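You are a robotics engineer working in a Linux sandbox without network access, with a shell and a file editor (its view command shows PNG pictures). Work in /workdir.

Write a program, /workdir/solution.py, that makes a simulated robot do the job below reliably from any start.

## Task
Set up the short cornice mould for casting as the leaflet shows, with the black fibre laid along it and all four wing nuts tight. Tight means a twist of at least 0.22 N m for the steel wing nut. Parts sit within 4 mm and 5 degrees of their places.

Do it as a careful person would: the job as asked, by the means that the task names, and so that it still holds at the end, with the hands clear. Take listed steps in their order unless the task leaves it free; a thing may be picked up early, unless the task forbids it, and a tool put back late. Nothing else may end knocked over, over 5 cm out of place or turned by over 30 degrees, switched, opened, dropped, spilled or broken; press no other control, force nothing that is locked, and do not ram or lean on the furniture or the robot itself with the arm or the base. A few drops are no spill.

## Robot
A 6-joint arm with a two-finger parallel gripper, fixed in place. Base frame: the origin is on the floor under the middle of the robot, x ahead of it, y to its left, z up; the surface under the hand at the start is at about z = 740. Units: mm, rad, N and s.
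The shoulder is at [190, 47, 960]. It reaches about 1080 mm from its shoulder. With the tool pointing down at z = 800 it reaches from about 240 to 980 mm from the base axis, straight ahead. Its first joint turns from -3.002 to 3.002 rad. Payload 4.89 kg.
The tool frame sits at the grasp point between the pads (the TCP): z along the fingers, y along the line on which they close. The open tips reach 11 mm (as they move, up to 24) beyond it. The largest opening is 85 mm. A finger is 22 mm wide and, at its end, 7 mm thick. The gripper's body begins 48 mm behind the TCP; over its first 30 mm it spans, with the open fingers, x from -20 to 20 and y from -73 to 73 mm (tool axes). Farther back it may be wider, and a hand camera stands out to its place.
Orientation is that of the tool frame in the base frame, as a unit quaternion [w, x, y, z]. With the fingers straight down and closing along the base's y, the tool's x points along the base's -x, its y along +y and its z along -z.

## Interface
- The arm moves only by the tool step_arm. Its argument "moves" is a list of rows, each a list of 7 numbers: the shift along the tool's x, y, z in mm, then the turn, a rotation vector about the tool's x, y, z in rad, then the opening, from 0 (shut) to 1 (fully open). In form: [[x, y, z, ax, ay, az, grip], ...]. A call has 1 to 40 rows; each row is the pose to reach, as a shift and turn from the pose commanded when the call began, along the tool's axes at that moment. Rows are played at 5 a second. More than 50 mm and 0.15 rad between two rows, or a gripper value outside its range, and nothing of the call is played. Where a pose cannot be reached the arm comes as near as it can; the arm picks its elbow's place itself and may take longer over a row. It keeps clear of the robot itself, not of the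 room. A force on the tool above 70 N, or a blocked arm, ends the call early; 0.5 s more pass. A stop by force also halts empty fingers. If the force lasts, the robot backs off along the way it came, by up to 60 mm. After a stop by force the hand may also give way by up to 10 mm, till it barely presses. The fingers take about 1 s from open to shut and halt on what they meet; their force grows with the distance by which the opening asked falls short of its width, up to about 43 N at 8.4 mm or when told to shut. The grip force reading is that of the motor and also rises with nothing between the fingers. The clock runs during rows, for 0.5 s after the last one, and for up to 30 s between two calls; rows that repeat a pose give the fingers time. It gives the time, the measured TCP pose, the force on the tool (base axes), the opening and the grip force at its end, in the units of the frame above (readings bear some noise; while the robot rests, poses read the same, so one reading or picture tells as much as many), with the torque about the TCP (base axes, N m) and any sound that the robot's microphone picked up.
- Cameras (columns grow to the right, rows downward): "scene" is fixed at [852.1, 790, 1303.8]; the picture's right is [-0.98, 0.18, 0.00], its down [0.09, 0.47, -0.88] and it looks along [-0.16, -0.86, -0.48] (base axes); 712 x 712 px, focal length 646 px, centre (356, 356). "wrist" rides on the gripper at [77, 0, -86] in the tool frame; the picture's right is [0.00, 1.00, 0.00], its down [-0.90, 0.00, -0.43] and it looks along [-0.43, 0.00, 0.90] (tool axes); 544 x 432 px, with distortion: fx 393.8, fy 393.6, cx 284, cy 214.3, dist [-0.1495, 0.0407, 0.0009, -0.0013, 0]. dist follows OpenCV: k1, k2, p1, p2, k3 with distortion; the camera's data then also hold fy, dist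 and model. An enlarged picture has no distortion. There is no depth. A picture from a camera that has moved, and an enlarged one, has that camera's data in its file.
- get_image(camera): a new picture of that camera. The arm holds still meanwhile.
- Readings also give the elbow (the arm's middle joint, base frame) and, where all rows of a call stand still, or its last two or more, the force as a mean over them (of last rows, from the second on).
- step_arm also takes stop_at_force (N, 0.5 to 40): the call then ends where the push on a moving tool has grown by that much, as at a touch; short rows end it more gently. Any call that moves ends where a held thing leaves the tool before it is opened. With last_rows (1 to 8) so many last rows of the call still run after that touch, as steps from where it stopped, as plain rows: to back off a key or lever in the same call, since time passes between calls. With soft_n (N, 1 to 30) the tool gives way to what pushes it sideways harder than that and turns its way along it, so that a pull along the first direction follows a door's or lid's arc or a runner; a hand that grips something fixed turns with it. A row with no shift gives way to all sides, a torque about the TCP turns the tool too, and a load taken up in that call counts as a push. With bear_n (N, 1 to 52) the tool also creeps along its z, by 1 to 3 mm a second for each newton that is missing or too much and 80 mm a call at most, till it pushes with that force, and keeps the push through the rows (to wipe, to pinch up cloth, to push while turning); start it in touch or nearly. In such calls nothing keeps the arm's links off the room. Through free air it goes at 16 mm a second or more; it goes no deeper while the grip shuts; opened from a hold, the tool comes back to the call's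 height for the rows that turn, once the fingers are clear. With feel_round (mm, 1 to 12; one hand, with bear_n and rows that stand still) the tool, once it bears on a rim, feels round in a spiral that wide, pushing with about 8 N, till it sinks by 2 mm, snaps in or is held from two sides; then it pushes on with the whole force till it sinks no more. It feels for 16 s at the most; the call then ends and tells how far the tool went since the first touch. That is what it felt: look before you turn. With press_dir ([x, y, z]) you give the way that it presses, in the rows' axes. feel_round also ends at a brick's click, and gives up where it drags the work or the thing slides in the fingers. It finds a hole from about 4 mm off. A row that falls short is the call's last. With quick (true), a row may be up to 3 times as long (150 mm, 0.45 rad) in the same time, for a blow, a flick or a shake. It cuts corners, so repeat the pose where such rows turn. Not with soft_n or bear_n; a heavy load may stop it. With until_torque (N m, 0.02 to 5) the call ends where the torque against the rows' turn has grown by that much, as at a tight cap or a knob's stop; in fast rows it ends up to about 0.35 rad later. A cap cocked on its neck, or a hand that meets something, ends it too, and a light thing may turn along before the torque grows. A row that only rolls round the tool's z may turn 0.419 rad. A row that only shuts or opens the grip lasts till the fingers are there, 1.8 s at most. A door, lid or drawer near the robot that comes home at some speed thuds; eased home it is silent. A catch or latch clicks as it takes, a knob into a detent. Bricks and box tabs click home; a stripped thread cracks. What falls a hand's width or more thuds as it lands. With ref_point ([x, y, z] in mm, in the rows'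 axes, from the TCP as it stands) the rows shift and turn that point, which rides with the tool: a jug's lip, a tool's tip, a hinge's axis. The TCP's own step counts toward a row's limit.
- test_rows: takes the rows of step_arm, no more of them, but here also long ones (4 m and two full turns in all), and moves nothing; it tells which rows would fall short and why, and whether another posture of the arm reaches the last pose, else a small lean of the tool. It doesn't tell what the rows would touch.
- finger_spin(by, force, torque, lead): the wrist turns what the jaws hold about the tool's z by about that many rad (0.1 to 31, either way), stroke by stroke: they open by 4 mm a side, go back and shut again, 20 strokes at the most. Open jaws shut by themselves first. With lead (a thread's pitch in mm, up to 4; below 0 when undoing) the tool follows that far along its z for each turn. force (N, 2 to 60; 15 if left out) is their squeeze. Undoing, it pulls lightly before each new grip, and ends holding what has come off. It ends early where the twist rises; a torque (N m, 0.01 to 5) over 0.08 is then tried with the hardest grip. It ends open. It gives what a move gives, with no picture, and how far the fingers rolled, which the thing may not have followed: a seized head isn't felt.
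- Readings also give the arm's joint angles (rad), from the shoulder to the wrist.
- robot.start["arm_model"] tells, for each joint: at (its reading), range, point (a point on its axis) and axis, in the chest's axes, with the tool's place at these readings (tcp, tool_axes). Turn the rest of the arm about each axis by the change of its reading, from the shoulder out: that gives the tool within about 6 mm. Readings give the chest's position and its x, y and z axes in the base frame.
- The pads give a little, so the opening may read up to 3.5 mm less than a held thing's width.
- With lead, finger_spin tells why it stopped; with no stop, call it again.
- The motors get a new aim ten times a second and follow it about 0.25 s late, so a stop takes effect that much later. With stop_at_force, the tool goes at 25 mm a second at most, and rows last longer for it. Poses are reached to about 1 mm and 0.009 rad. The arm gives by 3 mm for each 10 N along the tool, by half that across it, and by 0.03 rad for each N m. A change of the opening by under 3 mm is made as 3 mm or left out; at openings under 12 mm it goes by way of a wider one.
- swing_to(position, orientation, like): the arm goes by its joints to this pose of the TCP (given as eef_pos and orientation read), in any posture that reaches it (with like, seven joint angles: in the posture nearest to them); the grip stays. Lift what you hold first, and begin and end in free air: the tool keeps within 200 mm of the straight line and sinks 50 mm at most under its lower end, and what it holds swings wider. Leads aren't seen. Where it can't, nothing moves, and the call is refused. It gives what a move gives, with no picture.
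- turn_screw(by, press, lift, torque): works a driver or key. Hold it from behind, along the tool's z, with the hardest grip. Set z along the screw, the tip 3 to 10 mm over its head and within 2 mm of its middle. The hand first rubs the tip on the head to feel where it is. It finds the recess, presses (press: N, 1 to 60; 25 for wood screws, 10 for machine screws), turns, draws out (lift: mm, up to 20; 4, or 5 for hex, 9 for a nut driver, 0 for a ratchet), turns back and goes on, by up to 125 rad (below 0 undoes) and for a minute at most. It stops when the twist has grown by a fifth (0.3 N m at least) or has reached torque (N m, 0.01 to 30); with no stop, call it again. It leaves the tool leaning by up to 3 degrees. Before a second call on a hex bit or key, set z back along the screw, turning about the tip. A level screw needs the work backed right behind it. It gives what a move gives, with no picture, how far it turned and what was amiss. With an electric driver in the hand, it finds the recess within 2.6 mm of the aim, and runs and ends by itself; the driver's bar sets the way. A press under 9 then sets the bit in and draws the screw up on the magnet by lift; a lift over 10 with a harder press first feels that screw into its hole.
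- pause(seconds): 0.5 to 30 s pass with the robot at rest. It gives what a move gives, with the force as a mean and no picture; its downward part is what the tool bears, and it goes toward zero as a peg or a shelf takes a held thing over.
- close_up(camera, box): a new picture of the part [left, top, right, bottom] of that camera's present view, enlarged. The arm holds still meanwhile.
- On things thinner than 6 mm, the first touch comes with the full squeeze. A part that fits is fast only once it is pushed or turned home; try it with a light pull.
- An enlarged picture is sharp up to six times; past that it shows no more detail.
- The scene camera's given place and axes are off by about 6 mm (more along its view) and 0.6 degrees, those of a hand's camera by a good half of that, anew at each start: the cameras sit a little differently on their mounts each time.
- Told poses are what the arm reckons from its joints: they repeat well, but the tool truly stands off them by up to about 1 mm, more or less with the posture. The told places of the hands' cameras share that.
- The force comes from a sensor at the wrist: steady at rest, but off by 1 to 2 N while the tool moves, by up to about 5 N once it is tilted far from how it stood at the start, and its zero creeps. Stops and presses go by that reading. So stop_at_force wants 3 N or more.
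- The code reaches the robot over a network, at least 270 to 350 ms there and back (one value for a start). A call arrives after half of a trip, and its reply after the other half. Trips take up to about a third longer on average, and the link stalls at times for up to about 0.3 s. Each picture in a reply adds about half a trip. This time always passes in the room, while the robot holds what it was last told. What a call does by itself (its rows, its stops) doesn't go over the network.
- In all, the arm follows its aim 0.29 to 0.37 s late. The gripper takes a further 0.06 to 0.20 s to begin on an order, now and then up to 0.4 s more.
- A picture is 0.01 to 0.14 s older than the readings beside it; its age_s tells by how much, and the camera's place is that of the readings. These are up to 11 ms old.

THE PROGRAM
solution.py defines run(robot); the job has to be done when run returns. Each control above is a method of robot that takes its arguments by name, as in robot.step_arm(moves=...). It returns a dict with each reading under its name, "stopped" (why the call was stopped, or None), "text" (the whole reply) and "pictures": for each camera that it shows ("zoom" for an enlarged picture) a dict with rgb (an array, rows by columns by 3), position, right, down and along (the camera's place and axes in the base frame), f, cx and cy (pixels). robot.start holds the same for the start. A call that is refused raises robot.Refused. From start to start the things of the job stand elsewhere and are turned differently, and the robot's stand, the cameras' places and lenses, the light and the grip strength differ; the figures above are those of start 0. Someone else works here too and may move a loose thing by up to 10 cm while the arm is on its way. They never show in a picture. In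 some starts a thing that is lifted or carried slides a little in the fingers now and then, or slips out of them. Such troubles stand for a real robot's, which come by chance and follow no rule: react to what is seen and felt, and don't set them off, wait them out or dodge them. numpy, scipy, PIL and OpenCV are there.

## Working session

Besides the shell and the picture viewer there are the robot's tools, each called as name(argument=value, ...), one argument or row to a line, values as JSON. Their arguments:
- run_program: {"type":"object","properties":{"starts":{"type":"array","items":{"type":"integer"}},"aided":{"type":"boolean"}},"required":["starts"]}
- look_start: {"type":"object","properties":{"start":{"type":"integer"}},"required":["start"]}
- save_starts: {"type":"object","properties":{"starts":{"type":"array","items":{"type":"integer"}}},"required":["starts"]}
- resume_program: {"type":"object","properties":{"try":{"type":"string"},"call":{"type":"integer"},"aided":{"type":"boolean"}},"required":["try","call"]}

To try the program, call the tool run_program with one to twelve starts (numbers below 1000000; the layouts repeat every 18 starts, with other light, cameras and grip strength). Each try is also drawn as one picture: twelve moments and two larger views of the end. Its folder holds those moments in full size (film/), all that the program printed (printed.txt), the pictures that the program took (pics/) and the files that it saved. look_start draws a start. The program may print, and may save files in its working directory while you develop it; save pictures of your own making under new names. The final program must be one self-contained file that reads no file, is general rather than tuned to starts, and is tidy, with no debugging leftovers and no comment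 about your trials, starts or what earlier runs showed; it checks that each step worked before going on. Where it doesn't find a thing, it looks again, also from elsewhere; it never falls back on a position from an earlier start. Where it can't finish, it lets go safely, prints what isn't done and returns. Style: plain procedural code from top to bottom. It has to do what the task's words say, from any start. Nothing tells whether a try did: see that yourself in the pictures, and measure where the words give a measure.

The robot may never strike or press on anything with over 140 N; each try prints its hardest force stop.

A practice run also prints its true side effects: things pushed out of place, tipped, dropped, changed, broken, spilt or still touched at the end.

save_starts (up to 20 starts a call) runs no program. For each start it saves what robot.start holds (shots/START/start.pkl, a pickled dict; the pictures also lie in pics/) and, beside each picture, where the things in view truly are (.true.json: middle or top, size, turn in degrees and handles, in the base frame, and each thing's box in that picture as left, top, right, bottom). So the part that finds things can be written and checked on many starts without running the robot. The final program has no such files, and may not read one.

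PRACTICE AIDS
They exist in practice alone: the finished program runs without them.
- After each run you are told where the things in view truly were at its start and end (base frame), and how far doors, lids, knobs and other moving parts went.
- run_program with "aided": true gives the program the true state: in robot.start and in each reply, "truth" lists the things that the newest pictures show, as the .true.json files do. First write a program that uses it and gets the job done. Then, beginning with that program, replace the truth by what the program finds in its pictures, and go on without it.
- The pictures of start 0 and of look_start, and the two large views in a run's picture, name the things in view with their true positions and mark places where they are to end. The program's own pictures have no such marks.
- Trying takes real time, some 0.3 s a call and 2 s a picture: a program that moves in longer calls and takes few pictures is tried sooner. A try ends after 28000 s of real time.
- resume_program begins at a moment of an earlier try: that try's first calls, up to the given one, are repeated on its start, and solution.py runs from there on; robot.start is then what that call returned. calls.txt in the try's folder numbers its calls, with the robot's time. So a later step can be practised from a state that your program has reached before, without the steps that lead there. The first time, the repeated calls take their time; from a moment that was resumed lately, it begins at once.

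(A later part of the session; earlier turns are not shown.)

```bash
cd /workdir; wc -l src/*.py; cat mk.sh; cat cfg.json
```

```text
   69 src/a_geometry.py
  110 src/b_shapes.py
  157 src/c_fit.py
  192 src/d_arm.py
  247 src/e_find.py
  154 src/f_move.py
  220 src/g_plan.py
  187 src/h_look.py
  239 src/i_handle.py
  135 src/j_nut.py
   42 src/k_run.py
 1752 total
#!/bin/bash
# mk.sh upto extra.py : build solution.py from src parts (letters <= upto) plus a dev script
cd /workdir; : > solution.py
for f in src/*.py; do b=$(basename $f); [[ "${b:0:1}" > "$1" ]] || cat $f >> solution.py; done
shift; for f in "$@"; do cat $f >> solution.py; done
python3 -m py_compile solution.py
{"until":"far right wing nut"}
```

```bash
cd /workdir; cat src/a_*.py src/b_*.py src/c_*.py
```

```text
import math
from types import SimpleNamespace

import cv2
import numpy as np
from scipy.spatial.transform import Rotation

EX, EY, EZ = np.eye(3)


# ---------------------------------------------------------------- frames

def unit(v):
    return v / np.linalg.norm(v, axis=-1, keepdims=True)


def turn(vector):
    return Rotation.from_rotvec(vector).as_matrix()


def turn_of(matrix):
    return Rotation.from_matrix(matrix[:3, :3]).as_rotvec()


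def frame(origin=(0, 0, 0), axes=np.eye(3)):
    pose = np.eye(4)
    pose[:3, :3] = axes
    pose[:3, 3] = origin
    return pose


def shift(x, y, z):
    return frame((x, y, z))


def spin(axis, angle):
    return frame(axes=turn(axis * angle))


def inverse(pose):
    return frame(-pose[:3, :3].T @ pose[:3, 3], pose[:3, :3].T)


def carry(pose, points):
    return np.asarray(points, float) @ pose[:3, :3].T + pose[:3, 3]


def moved(pose, offset):
    """The pose shifted along the base axes."""
    return frame(offset) @ pose


def heading(vector):
    return np.arctan2(vector[1], vector[0])


def wrap(angle, period=2 * np.pi):
    return (angle + period / 2) % period - period / 2


def apart(a, b):
    """Distance and angle between two poses."""
    return np.linalg.norm(a[:3, 3] - b[:3, 3]), np.linalg.norm(turn_of(inverse(a) @ b))


def blend(a, b, share):
    return frame(a[:3, 3] + share * (b[:3, 3] - a[:3, 3]),
                 a[:3, :3] @ turn(share * turn_of(inverse(a) @ b)))


# ---------------------------------------------------------------- shapes
# A shape lists straight edges (ends and the normals of the two faces), rings
# (centre, axis, radius, hollow), cones (two centres, two radii), the points that
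# span a rounded body, and the boxes (low and high corner) that fill it.

def prism(outline, axis, low, high):
    """Outward edges of an anticlockwise outline drawn out along an axis."""
    u, v, w = np.roll(np.eye(3), -axis - 1, axis=0)
    bends = [a * u + b * v for a, b in outline]
    edges = []
    for before, here, after in zip(np.roll(bends, 1, 0), bends, np.roll(bends, -1, 0)):
        side, last = unit(np.cross(after - here, w)), unit(np.cross(here - before, w))
        edges.append((here + low * w, after + low * w, side, -w))
        edges.append((here + high * w, after + high * w, side, w))
        if np.cross(last, side) @ w > 0:
            edges.append((here + low * w, here + high * w, last, side))
    return edges


def rectangle(a, b):
    return [(-a, -b), (a, -b), (a, b), (-a, b)]


def mirrored(half):
    """An outline from its right half, given from bottom to top."""
    return list(half) + [(-a, b) for a, b in reversed(half)]


def box(x, y, z):
    """Corners of a box; a single number stands for a span from minus to plus."""
    return np.array([(-s, s) if np.isscalar(s) else sorted(s) for s in (x, y, z)], float).T


def corners(boxes):
    picks = np.indices((2, 2, 2)).reshape(3, -1).T
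    return boxes[:, picks, [0, 1, 2]]


def shape(edges=(), rings=(), cones=(), boxes=(), body=()):
    return {"edges": np.array(edges, float).reshape(-1, 4, 3), "rings": list(rings), "cones": list(cones),
            "body": np.array(body, float), "boxes": np.array(boxes, float).reshape(-1, 2, 3)}


def point(x, y, z):
    return np.array([x, y, z], float)


SIDES = (-1, 1)
STUD_X, STUD_Y, STUD_TOP = 108.3, 75.0, 48.0
PEG_X, GROOVE_X, NOTCH_Y, PIN_Y = 50.0, 157.8, 41.0, 20.0
PLATE, RULE_TOP, NOTCH_Z, BRIDGE_TOP = 18.0, 42.0, 36.0, 30.0
STUDS = [point(a * STUD_X, b * STUD_Y, STUD_TOP) for a in SIDES for b in SIDES]
WING = [(7.3, 1.2), (12.1, 1.9), (19.1, 9.0), (20.6, 15.1), (18.0, 19.1), (12.9, 18.7), (6.2, 9.3)]
TEARDROP = [(-36.5, -5), (-33.5, -12), (-27, -18.5), (-15, -21), (0, -19.8), (15, -14), (36.5, -2),
            (36.5, 2.5), (15, 14), (0, 20.2), (-10, 21), (-26, 16.5), (-33.5, 11), (-36.5, 4)]
SLOPE = point(0, np.cos(np.pi / 3), np.sin(np.pi / 3))
SHEET = [point(a * 210, 0, 6) + b * SLOPE for a, b in ((-1, 0), (1, 0), (1, 300), (-1, 300))]

SHAPES = {
    "bed": shape(
        prism(rectangle(200, 100), 2, -PLATE, 0),
        [(s, EZ, 3.2, False) for s in STUDS]
        + [(point(a * 190.8, b * 50, 0.1), EZ, 4.0, False) for a in SIDES for b in SIDES],
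        [(s * (1, 1, 0), s - EZ, 3.9, 3.9) for s in STUDS],
        [box(200, 100, (-PLATE, 0)), box(151, 59, (0, 24)), box(151, 36, (0, 33))]
        + [box(4, 4, (-STUD_TOP, 0)) + s for s in STUDS]),
    "rule": shape(
        prism(mirrored([(180, -15), (180, 15), (165, 15), (165, 8), (151, 8), (151, 15)]),
              2, 0, RULE_TOP),
        [(point(a * STUD_X, 0, z), n * EZ, 4.6, True) for a in SIDES for z, n in ((RULE_TOP, 1), (0, -1))]
        + [(point(a * PEG_X, 0, 54), EZ, 2.1, False) for a in SIDES],
        [(point(a * PEG_X, 0, RULE_TOP), point(a * PEG_X, 0, 53), 3, 3) for a in SIDES],
        [box(151, 15, (0, RULE_TOP)), box(180, (-15, 8), (0, RULE_TOP))]
        + [box((a * 165, a * 180), 15, (0, RULE_TOP)) for a in SIDES]
        + [box(3, 3, (RULE_TOP, 54)) + a * PEG_X * EX for a in SIDES]),
    "stop": shape(
        prism([(b, a) for a, b in reversed(mirrored(
            [(65, 0), (65, 48), (49, 48), (49, NOTCH_Z), (33, NOTCH_Z), (33, 48)]))], 1, -6, 6),
        boxes=[box(65, 6, (0, NOTCH_Z)), box(33, 6, (0, 48))]
        + [box((a * 49, a * 65), 6, (0, 48)) for a in SIDES]),
    "lath": shape(prism(rectangle(174, 7), 2, 0, 20), boxes=[box(174, 7, (0, 20))]),
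    "bridge": shape(
        prism([(b, a) for a, b in reversed(mirrored(
            [(59, 16), (59, 0), (87, 0), (87, BRIDGE_TOP)]))], 1, -9, 9),
        [(point(a * x, 0, z), n * EZ, r, True) for a in SIDES for x, r, low in ((STUD_Y, 4.1, 0), (PIN_Y, 3.5, 16))
         for z, n in ((BRIDGE_TOP, 1), (low, -1))],
        boxes=[box(87, 9, (16, BRIDGE_TOP))] + [box((a * 59, a * 87), 9, (0, 16)) for a in SIDES]),
    "pin": shape(
        rings=[(47 * EZ, EZ, 6.5, False), (32 * EZ, -EZ, 6.9, False), (0 * EZ, -EZ, 2.8, False)],
        cones=[(0 * EZ, 32 * EZ, 3, 3), (32 * EZ, 46 * EZ, 7, 7)],
        boxes=[box(3, 3, (0, 32)), box(7, 7, (32, 47))]),
    "nut": shape(
        [e for a in SIDES for e in prism([(z, a * x) for x, z in WING[::-a]], 1, -1.5, 1.5)],
        [(0 * EZ, -EZ, 7.5, False), (0 * EZ, -EZ, 4.2, True), (9.4 * EZ, EZ, 6.2, False), (9.4 * EZ, EZ, 4.2, True)],
        [(0 * EZ, 9.4 * EZ, 7.5, 6.2)],
        [box(6.5, 6.5, (0, 9.4))] + [box((a * 6, a * 20.6), 1.5, (2, 19)) for a in SIDES]),
    "wad": shape(
        body=[((x + 6) * size - 6, y * size, z) for x, y in TEARDROP
              for z, size in ((1, 0.9), (5, 1), (10, 0.96), (15, 0.72), (19, 0.3))],
        boxes=[box((-36, 22), 12, (0, 15)), box((-26, 6), 19, (0, 12)), box((-24, 10), 13, (0, 19)),
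               box((22, 37), 6, (0, 12))]),
    "rack": shape(prism(rectangle(85, 21), 2, 0, 40), boxes=[box(85, 21, (0, 40))]),
    "berth": shape(boxes=[box(330, (135, 450), (-PLATE, 120)), box(330, (200, 450), (-PLATE, 270))]),
    "leaflet": shape(
        [(a, b, -SLOPE * EY, EZ) for a, b in zip(SHEET, np.roll(SHEET, -1, 0))],
        boxes=[box(211, (0, 220), (0, 6))]
        + [box(211, (y, y + 16), (y * 1.73, y * 1.73 + 26)) for y in range(0, 150, 10)] + [box(20, (100, 220), (0, 200))]),
}


# ---------------------------------------------------------------- fitting shapes to pictures

def project(view, points):
    """Pixels and depths of points given in the base frame."""
    local = carry(inverse(view["eye"]), points)
    depth = np.maximum(local[..., 2:], 1.0)
    return local[..., :2] / depth * view["f"] + view["centre"], local[..., 2]


def rays(view, pixels):
    flat = (np.asarray(pixels, float) - view["centre"]) / view["f"]
    return np.concatenate([flat, np.ones_like(flat[..., :1])], -1) @ view["eye"][:3, :3].T


def on_level(view, pixels, z):
    way, eye = rays(view, pixels), view["eye"][:3, 3]
    return eye + way * (z - eye[2]) / np.minimum(way[..., 2:], -1e-3)


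def in_picture(view, pixels, margin=0):
    size = np.array(view["rgb"].shape[1::-1]) - 1
    return np.all((pixels >= margin) & (pixels <= size - margin), axis=-1)


def sample(image, pixels):
    grid = pixels.reshape(len(pixels), -1, 2).astype(np.float32)
    values = cv2.remap(image, grid, None, cv2.INTER_LINEAR, borderMode=cv2.BORDER_REPLICATE)
    return values.reshape(pixels.shape[:-1] + image.shape[2:])


def hidden(eye, points, boxes, grow=0.0):
    """Which points have one of the boxes between them and the eye."""
    if not len(boxes):
        return np.zeros(len(points), bool)
    way = (points - eye)[:, None, None, :]
    way = np.where(abs(way) < 1e-9, 1e-9, way)
    t = (boxes + np.array([[-grow], [grow]]) - eye) / way
    enter, leave = t.min(2).max(2), t.max(2).min(2)
    return ((enter < leave) & (enter < 1) & (leave > 0)).any(1)


def outline(form, eye, spacing):
    """Points and directions along the edges of a shape that an eye sees."""
    points, ways = [np.zeros((0, 3))], [np.zeros((0, 3))]

    def line(a, b, gap):
        count = max(2, int(np.linalg.norm(b - a) / gap))
        points.append(a + np.outer((np.arange(count) + 0.5) / count, b - a))
        ways.append(np.tile(unit(b - a), (count, 1)))

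    for a, b, one, other in form["edges"]:
        if max(one @ (eye - a), other @ (eye - a)) > 0:
            line(a, b, spacing * np.clip(np.linalg.norm(b - a) / 40, 0.4, 1.5))
    for centre, axis, radius, hollow in form["rings"]:
        angles = np.arange(24) * np.pi / 12
        first = unit(np.cross(axis, (0.6, 0.8, 0.0)))
        spokes = np.outer(np.cos(angles), first) + np.outer(np.sin(angles), np.cross(axis, first))
        sight = unit(eye - centre)
        seen = np.full(24, axis @ sight > 0.15) | ((spokes @ sight > 0.15) & (not hollow))
        points.append(centre + radius * spokes[seen])
        ways.append(np.cross(axis, spokes[seen]))
    for a, b, ra, rb in form["cones"]:
        side = np.cross(unit(b - a), unit(eye - a))
        if np.linalg.norm(side) > 0.15:
            for sign in SIDES:
                line(a + sign * ra * unit(side), b + sign * rb * unit(side), spacing * 0.6)
    if len(form["body"]):
        sights = unit(form["body"] - eye)
        across = np.linalg.svd(sights)[2]
        flat = sights @ across[1:].T / (sights @ across[:1].T)
        rim = form["body"][cv2.convexHull(flat.astype(np.float32), returnPoints=False)[:, 0]]
        for a, b in zip(rim, np.roll(rim, -1, 0)):
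            line(a, b, spacing)
        return np.vstack(points), np.vstack(ways)
    points, ways = np.vstack(points), np.vstack(ways)
    seen = ~hidden(eye, points + 2 * unit(eye - points), form["boxes"], -0.3)
    return points[seen], ways[seen]


def find_edges(form, pose, view, reach, blockers):
    """For points on a shape's outline: the strongest colour steps within reach (mm) across it."""
    eye = view["eye"][:3, 3]
    local = carry(inverse(pose), eye)
    points, ways = outline(form, local, np.clip(10 * np.linalg.norm(local) / view["f"], 1.5, 6))
    world = carry(pose, points)
    pixels, depth = project(view, world)
    along = project(view, carry(pose, points + 0.1 * ways))[0] - pixels
    scale = view["f"] / np.maximum(depth, 1)
    keep = (depth > 30) & in_picture(view, pixels, 5) & (np.linalg.norm(along, axis=1) > 0.015 * scale)
    for place, boxes, grow in blockers + view["blockers"]:
        back = inverse(place)
        keep[keep] = ~hidden(carry(back, eye), carry(back, world[keep]), boxes, grow)
    if keep.sum() < 3:
        return None
    points, pixels, scale, along = points[keep], pixels[keep], scale[keep], unit(along[keep])
    across = along[:, ::-1] * (1, -1)
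    pitch = np.maximum(reach * scale / 14, 0.5)
    steps = pitch[:, None] * np.arange(-17, 18)
    spots = pixels[:, None] + steps[..., None] * across[:, None]
    colours = sum(sample(view["soft"], spots + k * along[:, None]) for k in (-3, -1.5, 0, 1.5, 3)) / 5
    slope = np.linalg.norm(colours[:, 2:] - colours[:, :-2], axis=2) / np.minimum(2 * pitch[:, None], 3)
    left, middle, right = slope[:, :-2], slope[:, 1:-1], slope[:, 2:]
    peaks = np.where((middle > left) & (middle >= right), middle, 0)
    offsets = steps[:, 2:-2] + pitch[:, None] * 0.5 * (left - right) / np.minimum(left - 2 * middle + right, -1e-6)
    order = np.argsort(-peaks, axis=1)[:, :4]
    peaks, offsets = np.take_along_axis(peaks, order, 1), np.take_along_axis(offsets, order, 1)
    strength = peaks ** 2 / (peaks ** 2 + EDGE_STEP ** 2) * np.sqrt(peaks / (peaks[:, :1] + 1e-6))
    return {"view": view, "points": points, "across": across, "scale": scale, "strength": strength,
            "found": np.sum(pixels * across, 1)[:, None] + offsets}


EDGE_STEP = 3.0


def edge_terms(edge, pose, mount):
    """Misses (mm) of the found steps, and their slopes by the pose and by the camera's mount."""
    view = edge["view"]
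    relative = inverse(view["eye"] @ mount) @ pose
    local = carry(relative, edge["points"])
    flat = local[:, :2] / local[:, 2:]
    place = np.sum((flat * view["f"] + view["centre"]) * edge["across"], 1)
    slope = np.c_[edge["across"], -np.sum(flat * edge["across"], 1)]
    own = slope @ relative[:3, :3]
    rows = np.c_[own, np.cross(edge["points"], own), -slope, -np.cross(local, slope)]
    return (edge["found"] - place[:, None]) / edge["scale"][:, None], rows


def fit(form, pose, views, give, reaches=(4, 2, 1), blockers=(), mount_give=None):
    """Fit a shape's edges to pictures.

    give is how far the pose may be off: three shifts and three turns along its own axes.
    Returns the pose, the share of the outline that was found, and a correction of the
    camera's mount (where mount_give allows one).
    """
    give = np.maximum(np.r_[give, np.zeros(6) if mount_give is None else mount_give], 1e-7)
    total, mount, share = np.zeros(12), np.eye(4), 0.0
    for reach in reaches:
        edges = [find_edges(form, pose, dict(view, eye=view["eye"] @ mount), reach, list(blockers))
                 for view in views]
        edges = [dict(edge, view=view) for edge, view in zip(edges, views) if edge]
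        if not edges:
            return pose, 0.0, mount
        strength = np.vstack([edge["strength"] for edge in edges])
        pixel = 1 / np.concatenate([edge["scale"] for edge in edges])[:, None]
        for spread in reach * np.array([0.6, 0.5, 0.4, 0.3, 0.25, 0.2, 0.2]):
            misses, rows = (np.vstack(part) for part in zip(*[edge_terms(e, pose, mount) for e in edges]))
            weight = strength * np.exp(-0.5 * misses ** 2 / (spread ** 2 + (0.6 * pixel) ** 2))
            weight = weight / (weight.sum(1, keepdims=True) + 0.3) / (0.5 ** 2 + pixel ** 2)
            normal = rows.T @ (rows * weight.sum(1, keepdims=True)) + np.diag(give ** -2)
            step = np.linalg.solve(normal, rows.T @ np.sum(weight * misses, 1) - total / give ** 2)
            total += step
            pose = pose @ frame(step[:3], turn(step[3:6]))
            mount = mount @ frame(step[6:9], turn(step[9:]))
        share = np.mean(((abs(misses) < 0.35 + pixel) & (strength > 0.25)).any(1))
    return pose, share, mount
```

```bash
cd /workdir; cat src/d_*.py src/e_*.py
```

```text
# ---------------------------------------------------------------- the arm

TABLE = 740.0
JOINTS = [0, 1, 3, 4, 5, 6]
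JOINT_ROOM = np.array([0.1, 0.1, 0.25, 0.1, 0.3, 0.08])
DOWN = frame(axes=np.diag([-1.0, 1.0, -1.0]))


def connect(robot):
    """The program's record of the robot and of what it has seen."""
    start, model = robot.start, robot.start["arm_model"]
    chest = frame(start["chest position"], np.array(start["chest axes"]).T)
    home = chest @ frame(model["tcp"], Rotation.from_matrix(np.array(model["tool_axes"]).T).as_matrix())
    cell = SimpleNamespace(
        robot=robot, home=home, aim=home, opening=start["grip_width"],
        zero=np.array(model["at"])[JOINTS], limits=np.array(model["range"])[JOINTS],
        pivots=carry(chest, np.array(model["point"])[JOINTS]),
        axes=unit(np.array(model["axis"])[JOINTS] @ chest[:3, :3].T),
        lens=start["pictures"]["wrist"], correction=np.eye(4), table=TABLE, held=None, grasp=None, things=[])
    cell.mount = inverse(home) @ camera_frame(cell.lens)
    upright, pivots, _ = forward(cell, np.zeros(6))
    cell.links = (*np.diff(pivots[1:4, 2]), pivots[4, 1] - pivots[0, 1], pivots[5, 0] - pivots[4, 0],
                  upright[1, 3] - pivots[4, 1])
    note(cell, start)
    return cell


def note(cell, reply):
    w, x, y, z = reply["orientation"]
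    cell.tool = frame(reply["eef_pos"], Rotation.from_quat([x, y, z, w]).as_matrix())
    cell.joints = np.array(reply["joint angles"])[JOINTS]
    cell.width = reply["grip_width"]
    cell.force = np.array(reply.get("mean force", reply["force"]), float)
    cell.moment = np.array(reply["moment"], float)
    cell.stopped = reply["stopped"]
    cell.text = reply["text"]
    return reply


def forward(cell, joints):
    """The tool's pose, and the joints' points and axes, at these joint angles."""
    pose, pivots, axes = np.eye(4), [], []
    for pivot, axis, change in zip(cell.pivots, cell.axes, joints - cell.zero):
        pivots.append(pose[:3, :3] @ pivot + pose[:3, 3])
        axes.append(pose[:3, :3] @ axis)
        rotation = cv2.Rodrigues(axis * change)[0]
        pose = pose @ frame(pivot - rotation @ pivot, rotation)
    return pose @ cell.home, np.array(pivots), np.array(axes)


def solve(cell, goal, spare=1.0):
    """Joint angles for a tool pose with the elbow up; None if it is out of reach."""
    upper, lower, aside, elbow, hand = cell.links
    x, z = goal[:3, 0], goal[:3, 2]
    wrist = goal[:3, 3] - hand * z - cell.pivots[0]
    radius = math.hypot(wrist[0], wrist[1])
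    if radius < 200 + 80 * spare:
        return None
    first = math.atan2(wrist[1], wrist[0]) - math.asin(aside / radius)
    outward, sideways = np.array([[math.cos(first), math.sin(first), 0], [-math.sin(first), math.cos(first), 0]])
    pitch = math.atan2(-z @ outward, -z[2])
    out, up = wrist @ outward - elbow * math.cos(pitch), wrist[2] + elbow * math.sin(pitch)
    bend = (out ** 2 + up ** 2 - upper ** 2 - lower ** 2) / (2 * upper * lower)
    if abs(bend) >= 1:
        return None
    third = math.acos(bend)
    second = math.atan2(out, up) - math.atan2(lower * math.sin(third), upper + lower * bend)
    back = math.sin(pitch) * EZ - math.cos(pitch) * outward
    joints = np.array([first, second, third, second + third - pitch, math.acos(np.clip(z @ sideways, -1, 1)),
                       math.atan2(-goal[:3, 1] @ back, x @ back)])
    room = np.minimum(joints - cell.limits[:, 0], cell.limits[:, 1] - joints) - spare * JOINT_ROOM
    return joints if room.min() > 0 or not spare else None


def play(cell, poses, opening=None, **options):
    """Play tool poses as rows; returns whether all of them were run."""
    if opening is not None:
        cell.opening = float(np.clip(opening, 0, 85))
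    for first in range(0, len(poses), 40):
        part = poses[first:first + 40]
        steps = [inverse(cell.aim) @ pose for pose in part]
        rows = [np.r_[step[:3, 3], turn_of(step), cell.opening / 85].tolist() for step in steps]
        note(cell, cell.robot.step_arm(moves=rows, **options))
        if cell.stopped or "bear_n" in options:
            cell.aim = halted([cell.aim] + part, cell.tool) if "row's line" in cell.text else cell.tool
            return not cell.stopped
        cell.aim = part[-1]
    return True


def halted(poses, tool):
    """The pose on a path that is nearest to where the tool has stopped."""
    def coordinates(pose):
        return np.r_[pose[:3, 3] - tool[:3, 3], 100 * turn_of(pose @ inverse(tool))]

    nearest = []
    for a, b in zip(poses, poses[1:]):
        here, way = coordinates(a), coordinates(b) - coordinates(a)
        share = np.clip(-here @ way / (way @ way + 1e-9), 0, 1)
        nearest.append((np.linalg.norm(here + share * way), blend(a, b, share)))
    return min(nearest, key=lambda pair: pair[0])[1]


def line(start, goal, step=40.0, angle=0.12):
    distance, turned = apart(start, goal)
    count = int(max(1, np.ceil(distance / step), np.ceil(turned / angle)))
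    return [blend(start, goal, k / count) for k in range(1, count + 1)]


def go(cell, goal, opening=None, step=40.0, **options):
    return play(cell, line(cell.aim, goal, step) + [goal], opening, **options)


def jaws(cell, opening):
    play(cell, [cell.aim] * 3, opening)


def trim(cell, goal, spot=(0, 0, 0)):
    """In free air, bring a point that rides with the tool as near to its goal as the arm's steps allow."""
    for _ in range(3):
        twist = np.round(turn_of(goal @ inverse(cell.tool)) / ANGLE_STEP * 0.85) * ANGLE_STEP
        reached = frame(cell.tool[:3, 3], turn(twist) @ cell.tool[:3, :3])
        offset = np.round((carry(goal, spot) - carry(reached, spot)) * 0.9)
        if not offset.any() and not twist.any():
            break
        play(cell, [frame(cell.aim[:3, 3] + offset, turn(twist) @ cell.aim[:3, :3])] * 3)


ANGLE_STEP = np.radians(0.5)


def tip(opening):
    """How far the finger tips reach beyond the TCP."""
    return np.sqrt(57.5 ** 2 - (opening / 2 - 5.5) ** 2) - 33


def hand_boxes(opening):
    half, end = opening / 2, tip(opening)
    boxes = [box(20, 43, (-48, -100)), box(38, 38, (-100, -190)), box((-56, -30), 18, (-82, -125)),
             box((60, 98), 16, (-83, -117)), box((30, 70), 8, (-100, -130))]
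    for side in SIDES:
        boxes += [box(11, (side * half, side * (half + 7.5)), (end, end - 38)),
                  box(8, (side * half, side * (half + 14)), (end - 6, end - 38)),
                  box(15, (side * half, side * (half + 31)), (end - 38, end - 58)),
                  box(20, (side * 10, side * max(half + 31, 64)), (end - 58, -92))]
    return np.array(boxes)


# ---------------------------------------------------------------- pictures

def camera_frame(picture):
    axes = np.array([picture["right"], picture["down"], picture["along"]]).T
    return frame(picture["position"], Rotation.from_matrix(axes).as_matrix())


def as_view(picture, eye):
    rgb = np.ascontiguousarray(picture["rgb"])
    return {"rgb": rgb, "soft": cv2.GaussianBlur(rgb.astype(np.float32), (0, 0), 0.8), "eye": eye,
            "f": picture["f"], "centre": np.array([picture["cx"], picture["cy"]]) - 0.5, "blockers": []}


def raw_pixels(cell, tool, points):
    """Where points lie in the hand camera's plain picture."""
    local = carry(inverse(tool @ cell.mount @ cell.correction), points)
    flat = local[:, :2] / np.maximum(local[:, 2:], 1)
    square = np.minimum(np.sum(flat ** 2, 1, keepdims=True), 1.5)
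    k1, k2 = cell.lens["dist"][:2]
    return flat * (1 + k1 * square + k2 * square ** 2) * cell.lens["f"] + (cell.lens["cx"], cell.lens["cy"])


def look(cell, points=None, margin=8.0):
    """An undistorted picture of the hand camera, enlarged to these points if any are given."""
    size = np.array(cell.lens["rgb"].shape[1::-1], float)
    low, high = np.zeros(2), size
    if points is not None:
        points = np.atleast_2d(points)
        pixels = np.clip(raw_pixels(cell, cell.tool, points), 0, size)
        distance = np.linalg.norm(points.mean(0) - (cell.tool @ cell.mount)[:3, 3])
        span = np.ptp(pixels, axis=0) + 2 * margin * cell.lens["f"] / distance
        span = size * np.clip((span / size).max(), 1 / 6, 1)
        low = np.clip((pixels.min(0) + pixels.max(0) - span) / 2, 0, size - span)
        high = low + span
    reply = cell.robot.close_up(camera="wrist", box=[int(round(v)) for v in (*low, *high)])
    picture = reply["pictures"]["zoom"]
    told = camera_frame(picture)
    cell.tool = told @ inverse(cell.mount)
    view = as_view(picture, told @ cell.correction)
    view["tool"] = cell.tool
    view["blockers"] = [(cell.tool, hand_boxes(cell.width)[5:], 1.5)]
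    return view


# ---------------------------------------------------------------- finding things in pictures

COUNTS = {"rack": 1, "rule": 2, "lath": 2, "bridge": 2, "stop": 2, "wad": 3, "pin": 4, "nut": 4}


def ramp(value, low, high):
    return np.clip((value - low) / (high - low), 0, 1)


def tint(cell, view, kind):
    """How much each pixel has the colour of a kind of thing, from 0 to 1; the table is the yardstick."""
    logs = np.log(view["soft"] + 4) - cell.wood
    light = logs[..., 1]
    red, blue = logs[..., 0] - light, logs[..., 2] - light
    warmth = red + 0.9 * blue
    grey = ramp(np.hypot(red + 0.27, blue - 0.29), 0.22, 0.1)
    if kind == "rule":
        return ramp(red, -0.28, -0.42) * ramp(blue, 0.26, 0.18)
    if kind == "bridge":
        return ramp(red, -0.26, -0.34) * ramp(blue, 0.3, 0.4)
    if kind == "stop":
        return ramp(warmth, 0.08, 0.22)
    if kind == "pin":
        return ramp(blue + 0.5 * red - 0.15 * np.clip(light, -1, 1), -0.34, -0.48) * ramp(red, -0.45, -0.35)
    if kind in ("lath", "rack"):
        return ramp(warmth - 0.2 * np.clip(light, 0, 1), -0.08, -0.17) * ramp(red, -0.3, -0.22) * ramp(blue, 0.24, 0.18)
    if kind == "wad":
        return grey * ramp(light, -0.45, -0.75)
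    return grey if kind == "nut" else ramp(logs[..., 2], 0.35, 0.6)


def covered(view, pose, boxes, grow=0.0):
    """The pixels on which some boxes lie."""
    mask = np.zeros(view["rgb"].shape[:2], np.uint8)
    shares = np.linspace(0, 1, 7)[:, None, None, None]
    for points in corners(boxes + np.array([[-grow], [grow]])):
        pixels, depth = project(view, carry(pose, points[:, None] * shares + points[None] * (1 - shares)))
        if (depth > 20).any():
            cv2.fillConvexPoly(mask, cv2.convexHull(np.round(pixels[depth > 20]).astype(np.int32)), 1)
    return mask > 0


def layers(cell, views, kind, known):
    """For each view: the tint of a kind, and which pixels are free of the fingers and of known things."""
    stack = []
    for view in views:
        taken = np.zeros(view["rgb"].shape[:2], bool)
        for pose, boxes, grow in view["blockers"] + known:
            taken |= covered(view, pose, boxes, grow)
        stack.append((view, np.dstack([tint(cell, view, kind), ~taken]).astype(np.float32)))
    return stack


def support(stack, points):
    """The mean tint at points, over the views that see them."""
    total, weights = 0, 1e-3
    for view, layer in stack:
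        pixels, depth = project(view, points)
        values = sample(layer, np.clip(pixels, -9, 999))
        weight = values[..., 1] * in_picture(view, pixels) * (depth > 30)
        total, weights = total + weight * values[..., 0], weights + weight
    return total / weights


def chart(place, half, pitch):
    """A level grid of points round a pose."""
    x, y = (np.arange(-h, h + 0.1, pitch) for h in half)
    points = np.stack(np.broadcast_arrays(x[None], y[:, None], 0.0), -1)
    return SimpleNamespace(place=place, pitch=pitch, points=carry(place, points))


def footprint(grid, stack, levels):
    """For each grid point, how well the column over it has the tint at all these heights."""
    total, weights = 0, 0.05
    for view, layer in stack:
        back, plans = inverse(view["eye"]), []
        lens = np.array([[view["f"], 0, view["centre"][0]], [0, view["f"], view["centre"][1]], [0, 0, 1]])
        for level in levels:
            columns = np.c_[back[:3, :3] @ grid.place[:3, :2] * grid.pitch, carry(back, grid.points[0, 0] + level * EZ)]
            plans.append(cv2.warpPerspective(layer, lens @ columns, grid.points.shape[1::-1],
                                             flags=cv2.INTER_LINEAR | cv2.WARP_INVERSE_MAP))
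        plan = np.min(plans, 0)
        total, weights = total + plan[..., 0] * plan[..., 1], weights + plan[..., 1]
    return (total / weights).astype(np.float32)


def patches(grid, evidence, polygon, band, angles):
    """Score, for each grid point, the best turn of a polygon with evidence inside and none round it."""
    best, turns = np.full(evidence.shape, -9, np.float32), np.zeros(evidence.shape, np.float32)
    polygon = np.array(polygon, float)
    reach = int((np.linalg.norm(polygon, axis=1).max() + band) / grid.pitch) + 2
    for angle in angles:
        drawn = np.zeros((2 * reach + 1,) * 2, np.uint8)
        spots = polygon @ turn(EZ * angle)[:2, :2].T / grid.pitch + reach
        cv2.fillPoly(drawn, [np.round(spots * 16).astype(np.int32)], 1, shift=4)
        inside = ramp(cv2.distanceTransform(drawn, cv2.DIST_L2, 3), 0.3, 1.9)
        outside = cv2.distanceTransform(1 - drawn, cv2.DIST_L2, 3) * grid.pitch
        round_it = (outside > 0) & (outside <= band)
        kernel = inside / inside.sum() - 0.7 * round_it / round_it.sum()
        score = cv2.filter2D(evidence, -1, kernel.astype(np.float32), borderType=cv2.BORDER_CONSTANT)
        turns[score > best] = angle
        best = np.maximum(best, score)
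    return best, turns


def peaks(grid, scores, turns, count, spacing):
    """The poses and scores of the highest peaks."""
    scores, found = scores.copy(), []
    for _ in range(count):
        spot = np.unravel_index(scores.argmax(), scores.shape)
        found.append((frame(grid.points[spot], grid.place[:3, :3]) @ spin(EZ, turns[spot]), scores[spot]))
        scores[np.linalg.norm(grid.points - grid.points[spot], axis=-1) < spacing] = -9
    return found


def bed_guesses(view):
    """Poses at which the picture shows something like the bed with its pale core, the best first."""
    grid = chart(shift(450, 0, TABLE + PLATE + 22), (700, 1000), 5)
    pixels, depth = project(view, grid.points)
    radius = np.linalg.norm(grid.points[..., :2], axis=-1)
    seen = in_picture(view, pixels) & (depth > 100)
    pale = np.log(sample(view["soft"], pixels)[..., 2] + 5)
    pale = np.where(seen, pale, pale[seen].max() if seen.any() else 0).astype(np.float32)
    disc = cv2.getStructuringElement(cv2.MORPH_ELLIPSE, (41, 41))
    evidence = np.clip(pale - cv2.morphologyEx(cv2.blur(pale, (3, 3)), cv2.MORPH_OPEN, disc), 0, 1) * seen
    scores, turns = patches(grid, evidence.astype(np.float32), rectangle(150, 55), 30, np.arange(36) * np.pi / 36)
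    scores[(radius < 350) | (radius > 1050)] = -9
    guesses = []
    for pose, score in peaks(grid, scores, turns, 10, 70):
        pose = moved(pose, -22 * EZ) @ spin(EZ, np.pi * (pose[:3, 1] @ (pose[:3, 3] * (1, 1, 0)) < 0))
        pose, share, _ = fit(SHAPES["bed"], pose, [view], (20, 20, 5, 0, 0, 0.1), (25, 12, 6))
        guesses.append((score, share, pose))
    return sorted(guesses, key=lambda guess: -guess[1] - 0.5 * guess[0])[:3]


def wood_colour(bed, views):
    """The table's colour (as logarithms): the commonest one round the bed."""
    points = chart(bed @ shift(0, 0, -PLATE), (500, 240), 20).points.reshape(-1, 3)
    points = points[abs(carry(inverse(bed), points)[:, 0]) > 230]
    colours = []
    for view in views:
        pixels, depth = project(view, points)
        colours.append(sample(view["soft"], np.clip(pixels, -9, 999))[in_picture(view, pixels) & (depth > 100)])
    logs = np.log(np.vstack(colours) + 4)
    middle = np.median(logs, 0)
    for reach in (0.3, 0.2):
        middle = np.median(logs[np.linalg.norm(logs - middle, axis=1) < reach], 0)
    return middle.astype(np.float32)


def blockers(cell, *but):
    return [(thing.pose, SHAPES[thing.kind]["boxes"], 1.0) for thing in cell.things
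            if not any(thing is other for other in but)]


def find_leaflet(cell, views):
    """The leaflet's pose, from its pale margin against what lies round it, and how well it fits."""
    def margin(inset):
        return [point(x, 0, 6) + inset * SLOPE for x in np.linspace(-190, 190, 8)] + [
            point(side * (210 - inset), 0, 6) + up * SLOPE for side in SIDES for up in np.linspace(20, 280, 6)]

    stack = layers(cell, views, "leaflet", [])
    offsets = chart(cell.bed.pose @ shift(0, 220, -PLATE), (300, 100), 8).points.reshape(-1, 1, 3)
    options = []
    for yaw in np.linspace(-0.4, 0.4, 21):
        axes = (cell.bed.pose @ spin(EZ, yaw))[:3, :3]
        score = (support(stack, offsets + margin(6) @ axes.T) - support(stack, offsets + margin(-10) @ axes.T)).mean(1)
        options.append((score.max(), frame(offsets[score.argmax(), 0], axes)))
    pose = max(options, key=lambda option: option[0])[1]
    return fit(SHAPES["leaflet"], pose, views, (10, 10, 0, 0, 0, 0.05), (12, 6, 3))[:2]


def resting(kind, roll):
    """A thing rolled about its length, on the table round the origin, and its size as it lies."""
    points = carry(spin(EX, roll), corners(SHAPES[kind]["boxes"]).reshape(-1, 3))
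    low, high = points.min(0), points.max(0)
    return frame(-(low + high) * (0.5, 0.5, 0) - low * EZ) @ spin(EX, roll), high - low


def plan_view(kind, roll):
    """The outline of a resting thing from above, and heights at which it fills that outline."""
    rest, size = resting(kind, roll)
    if kind == "wad":
        return TEARDROP, (6, 11)
    if kind == "nut" and roll:
        return carry(rest, [(x, 0, z) for x, z in mirrored([(7.5, 0)] + WING)])[:, :2], (7.5,)
    height = {"rule": RULE_TOP, "stop": NOTCH_Z}.get(kind, size[2]) if not roll else size[2]
    return rectangle(*size[:2] / 2), (height * (0.65 if kind == "bridge" else 0.3), height * 0.9)


ROLLS = {"rack": (0,), "wad": (0,), "nut": (1,), "rule": (0,), "lath": (0,), "bridge": (0,), "stop": (0,)}
NUDGES = {"rule": [shift(x, 0, 0) @ spin(EZ, yaw) for x in (0, -14, 14) for yaw in (0, np.pi)],
          "stop": [shift(x, 0, 0) @ spin(EZ, yaw) for x, yaw in ((0, 0), (-6, 0), (6, 0), (0, -0.08), (0, 0.08))],
          "bridge": [shift(x, 0, 0) for x in (0, -8, 8)]}


def find_lying(cell, kind, views, grid, known):
    """The pose of the best match for a kind of thing on the table, and how sure that is."""
    stack, options = layers(cell, views, kind, known), []
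    for quarter in ROLLS[kind]:
        polygon, levels = plan_view(kind, quarter * np.pi / 2)
        count = int(np.clip(np.abs(polygon).max() / 2.2, 18, 80))
        angles = np.arange(count * (2 if kind in ("wad", "nut") else 1)) * np.pi / count
        scores, turns = patches(grid, footprint(grid, stack, levels), polygon, 5, angles)
        for spot, score in peaks(grid, scores, turns, 3 if kind == "nut" else 1, 25):
            for nudge in NUDGES.get(kind, [np.eye(4)]):
                pose = spot @ nudge @ resting(kind, quarter * np.pi / 2)[0]
                pose, share = settle(cell, kind, pose, views, (6, 3, 2))
                options.append((score, share, pose))
    return max(options, key=lambda option: option[0] + option[1])


def settle(cell, kind, pose, views, reaches, *but):
    """Fit a thing that rests on something level."""
    level = abs(pose[2, :3]) > 0.7
    give = np.r_[np.where(level, 0.4, 4.0), np.where(level, 0.15, 0.002)]
    return fit(SHAPES[kind], pose, views, give, reaches, blockers(cell, *but))[:2]


def find_pin(cell, views, grid, known):
    """The pose of the best match for a pin, which may stand, lean or lie, and how sure that is."""
    stack, heads = layers(cell, views, "pin", known), []
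    disc = [(6.5 * np.cos(a), 6.5 * np.sin(a)) for a in np.arange(12) * np.pi / 6]
    for level in (7.5, 15.5, 23.5, 31.5, 39.5, 47.5):
        scores, turns = patches(grid, footprint(grid, stack, (level - 4, level + 4)), disc, 4, [0])
        spot, score = peaks(grid, scores, turns, 1, 0)[0]
        heads.append((score + 0.1 * (level == 39.5), spot[:3, 3] + level * EZ))
    score, head = max(heads, key=lambda option: option[0])
    leaning = [frame(head) @ spin(EZ, yaw) @ spin(EX, lean) @ shift(0, 0, -39.5)
               for lean in np.radians([25, 40, 55, 70, 85]) for yaw in np.arange(24) * np.pi / 12]
    shanks = np.array([carry(pose, np.outer(np.arange(2, 32, 4), EZ)) for pose in leaning])
    merits = support(stack, shanks).mean(1) - abs(shanks[:, 0, 2] - cell.table - 3) / 60
    options = []
    for pose, give, favour in ((shift(*head[:2], cell.table), (3, 3, 0.3, 0, 0, 0), 0.2),
                               (frame(head - 39.5 * EZ), (3, 3, 4, 0.02, 0.02, 0), 0.1),
                               (leaning[merits.argmax()], (3, 3, 3, 0.15, 0.15, 0), 0.0)):
        pose, share, _ = fit(SHAPES["pin"], pose, views, give, (4, 2, 1.5), blockers(cell))
        options.append((share + favour, share, pose))
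    return (score, *max(options, key=lambda option: option[0])[1:])


def find(cell, kind, views, grid):
    """Find one more thing of a kind, beside those that are known."""
    hiding = {"pin": ("pin", "leaflet"), "nut": tuple(SHAPES)}.get(kind, (kind, "rack", "leaflet"))
    known = [(thing.pose, SHAPES[thing.kind]["boxes"], 1.5) for thing in cell.things if thing.kind in hiding]
    return find_pin(cell, views, grid, known) if kind == "pin" else find_lying(cell, kind, views, grid, known)
```

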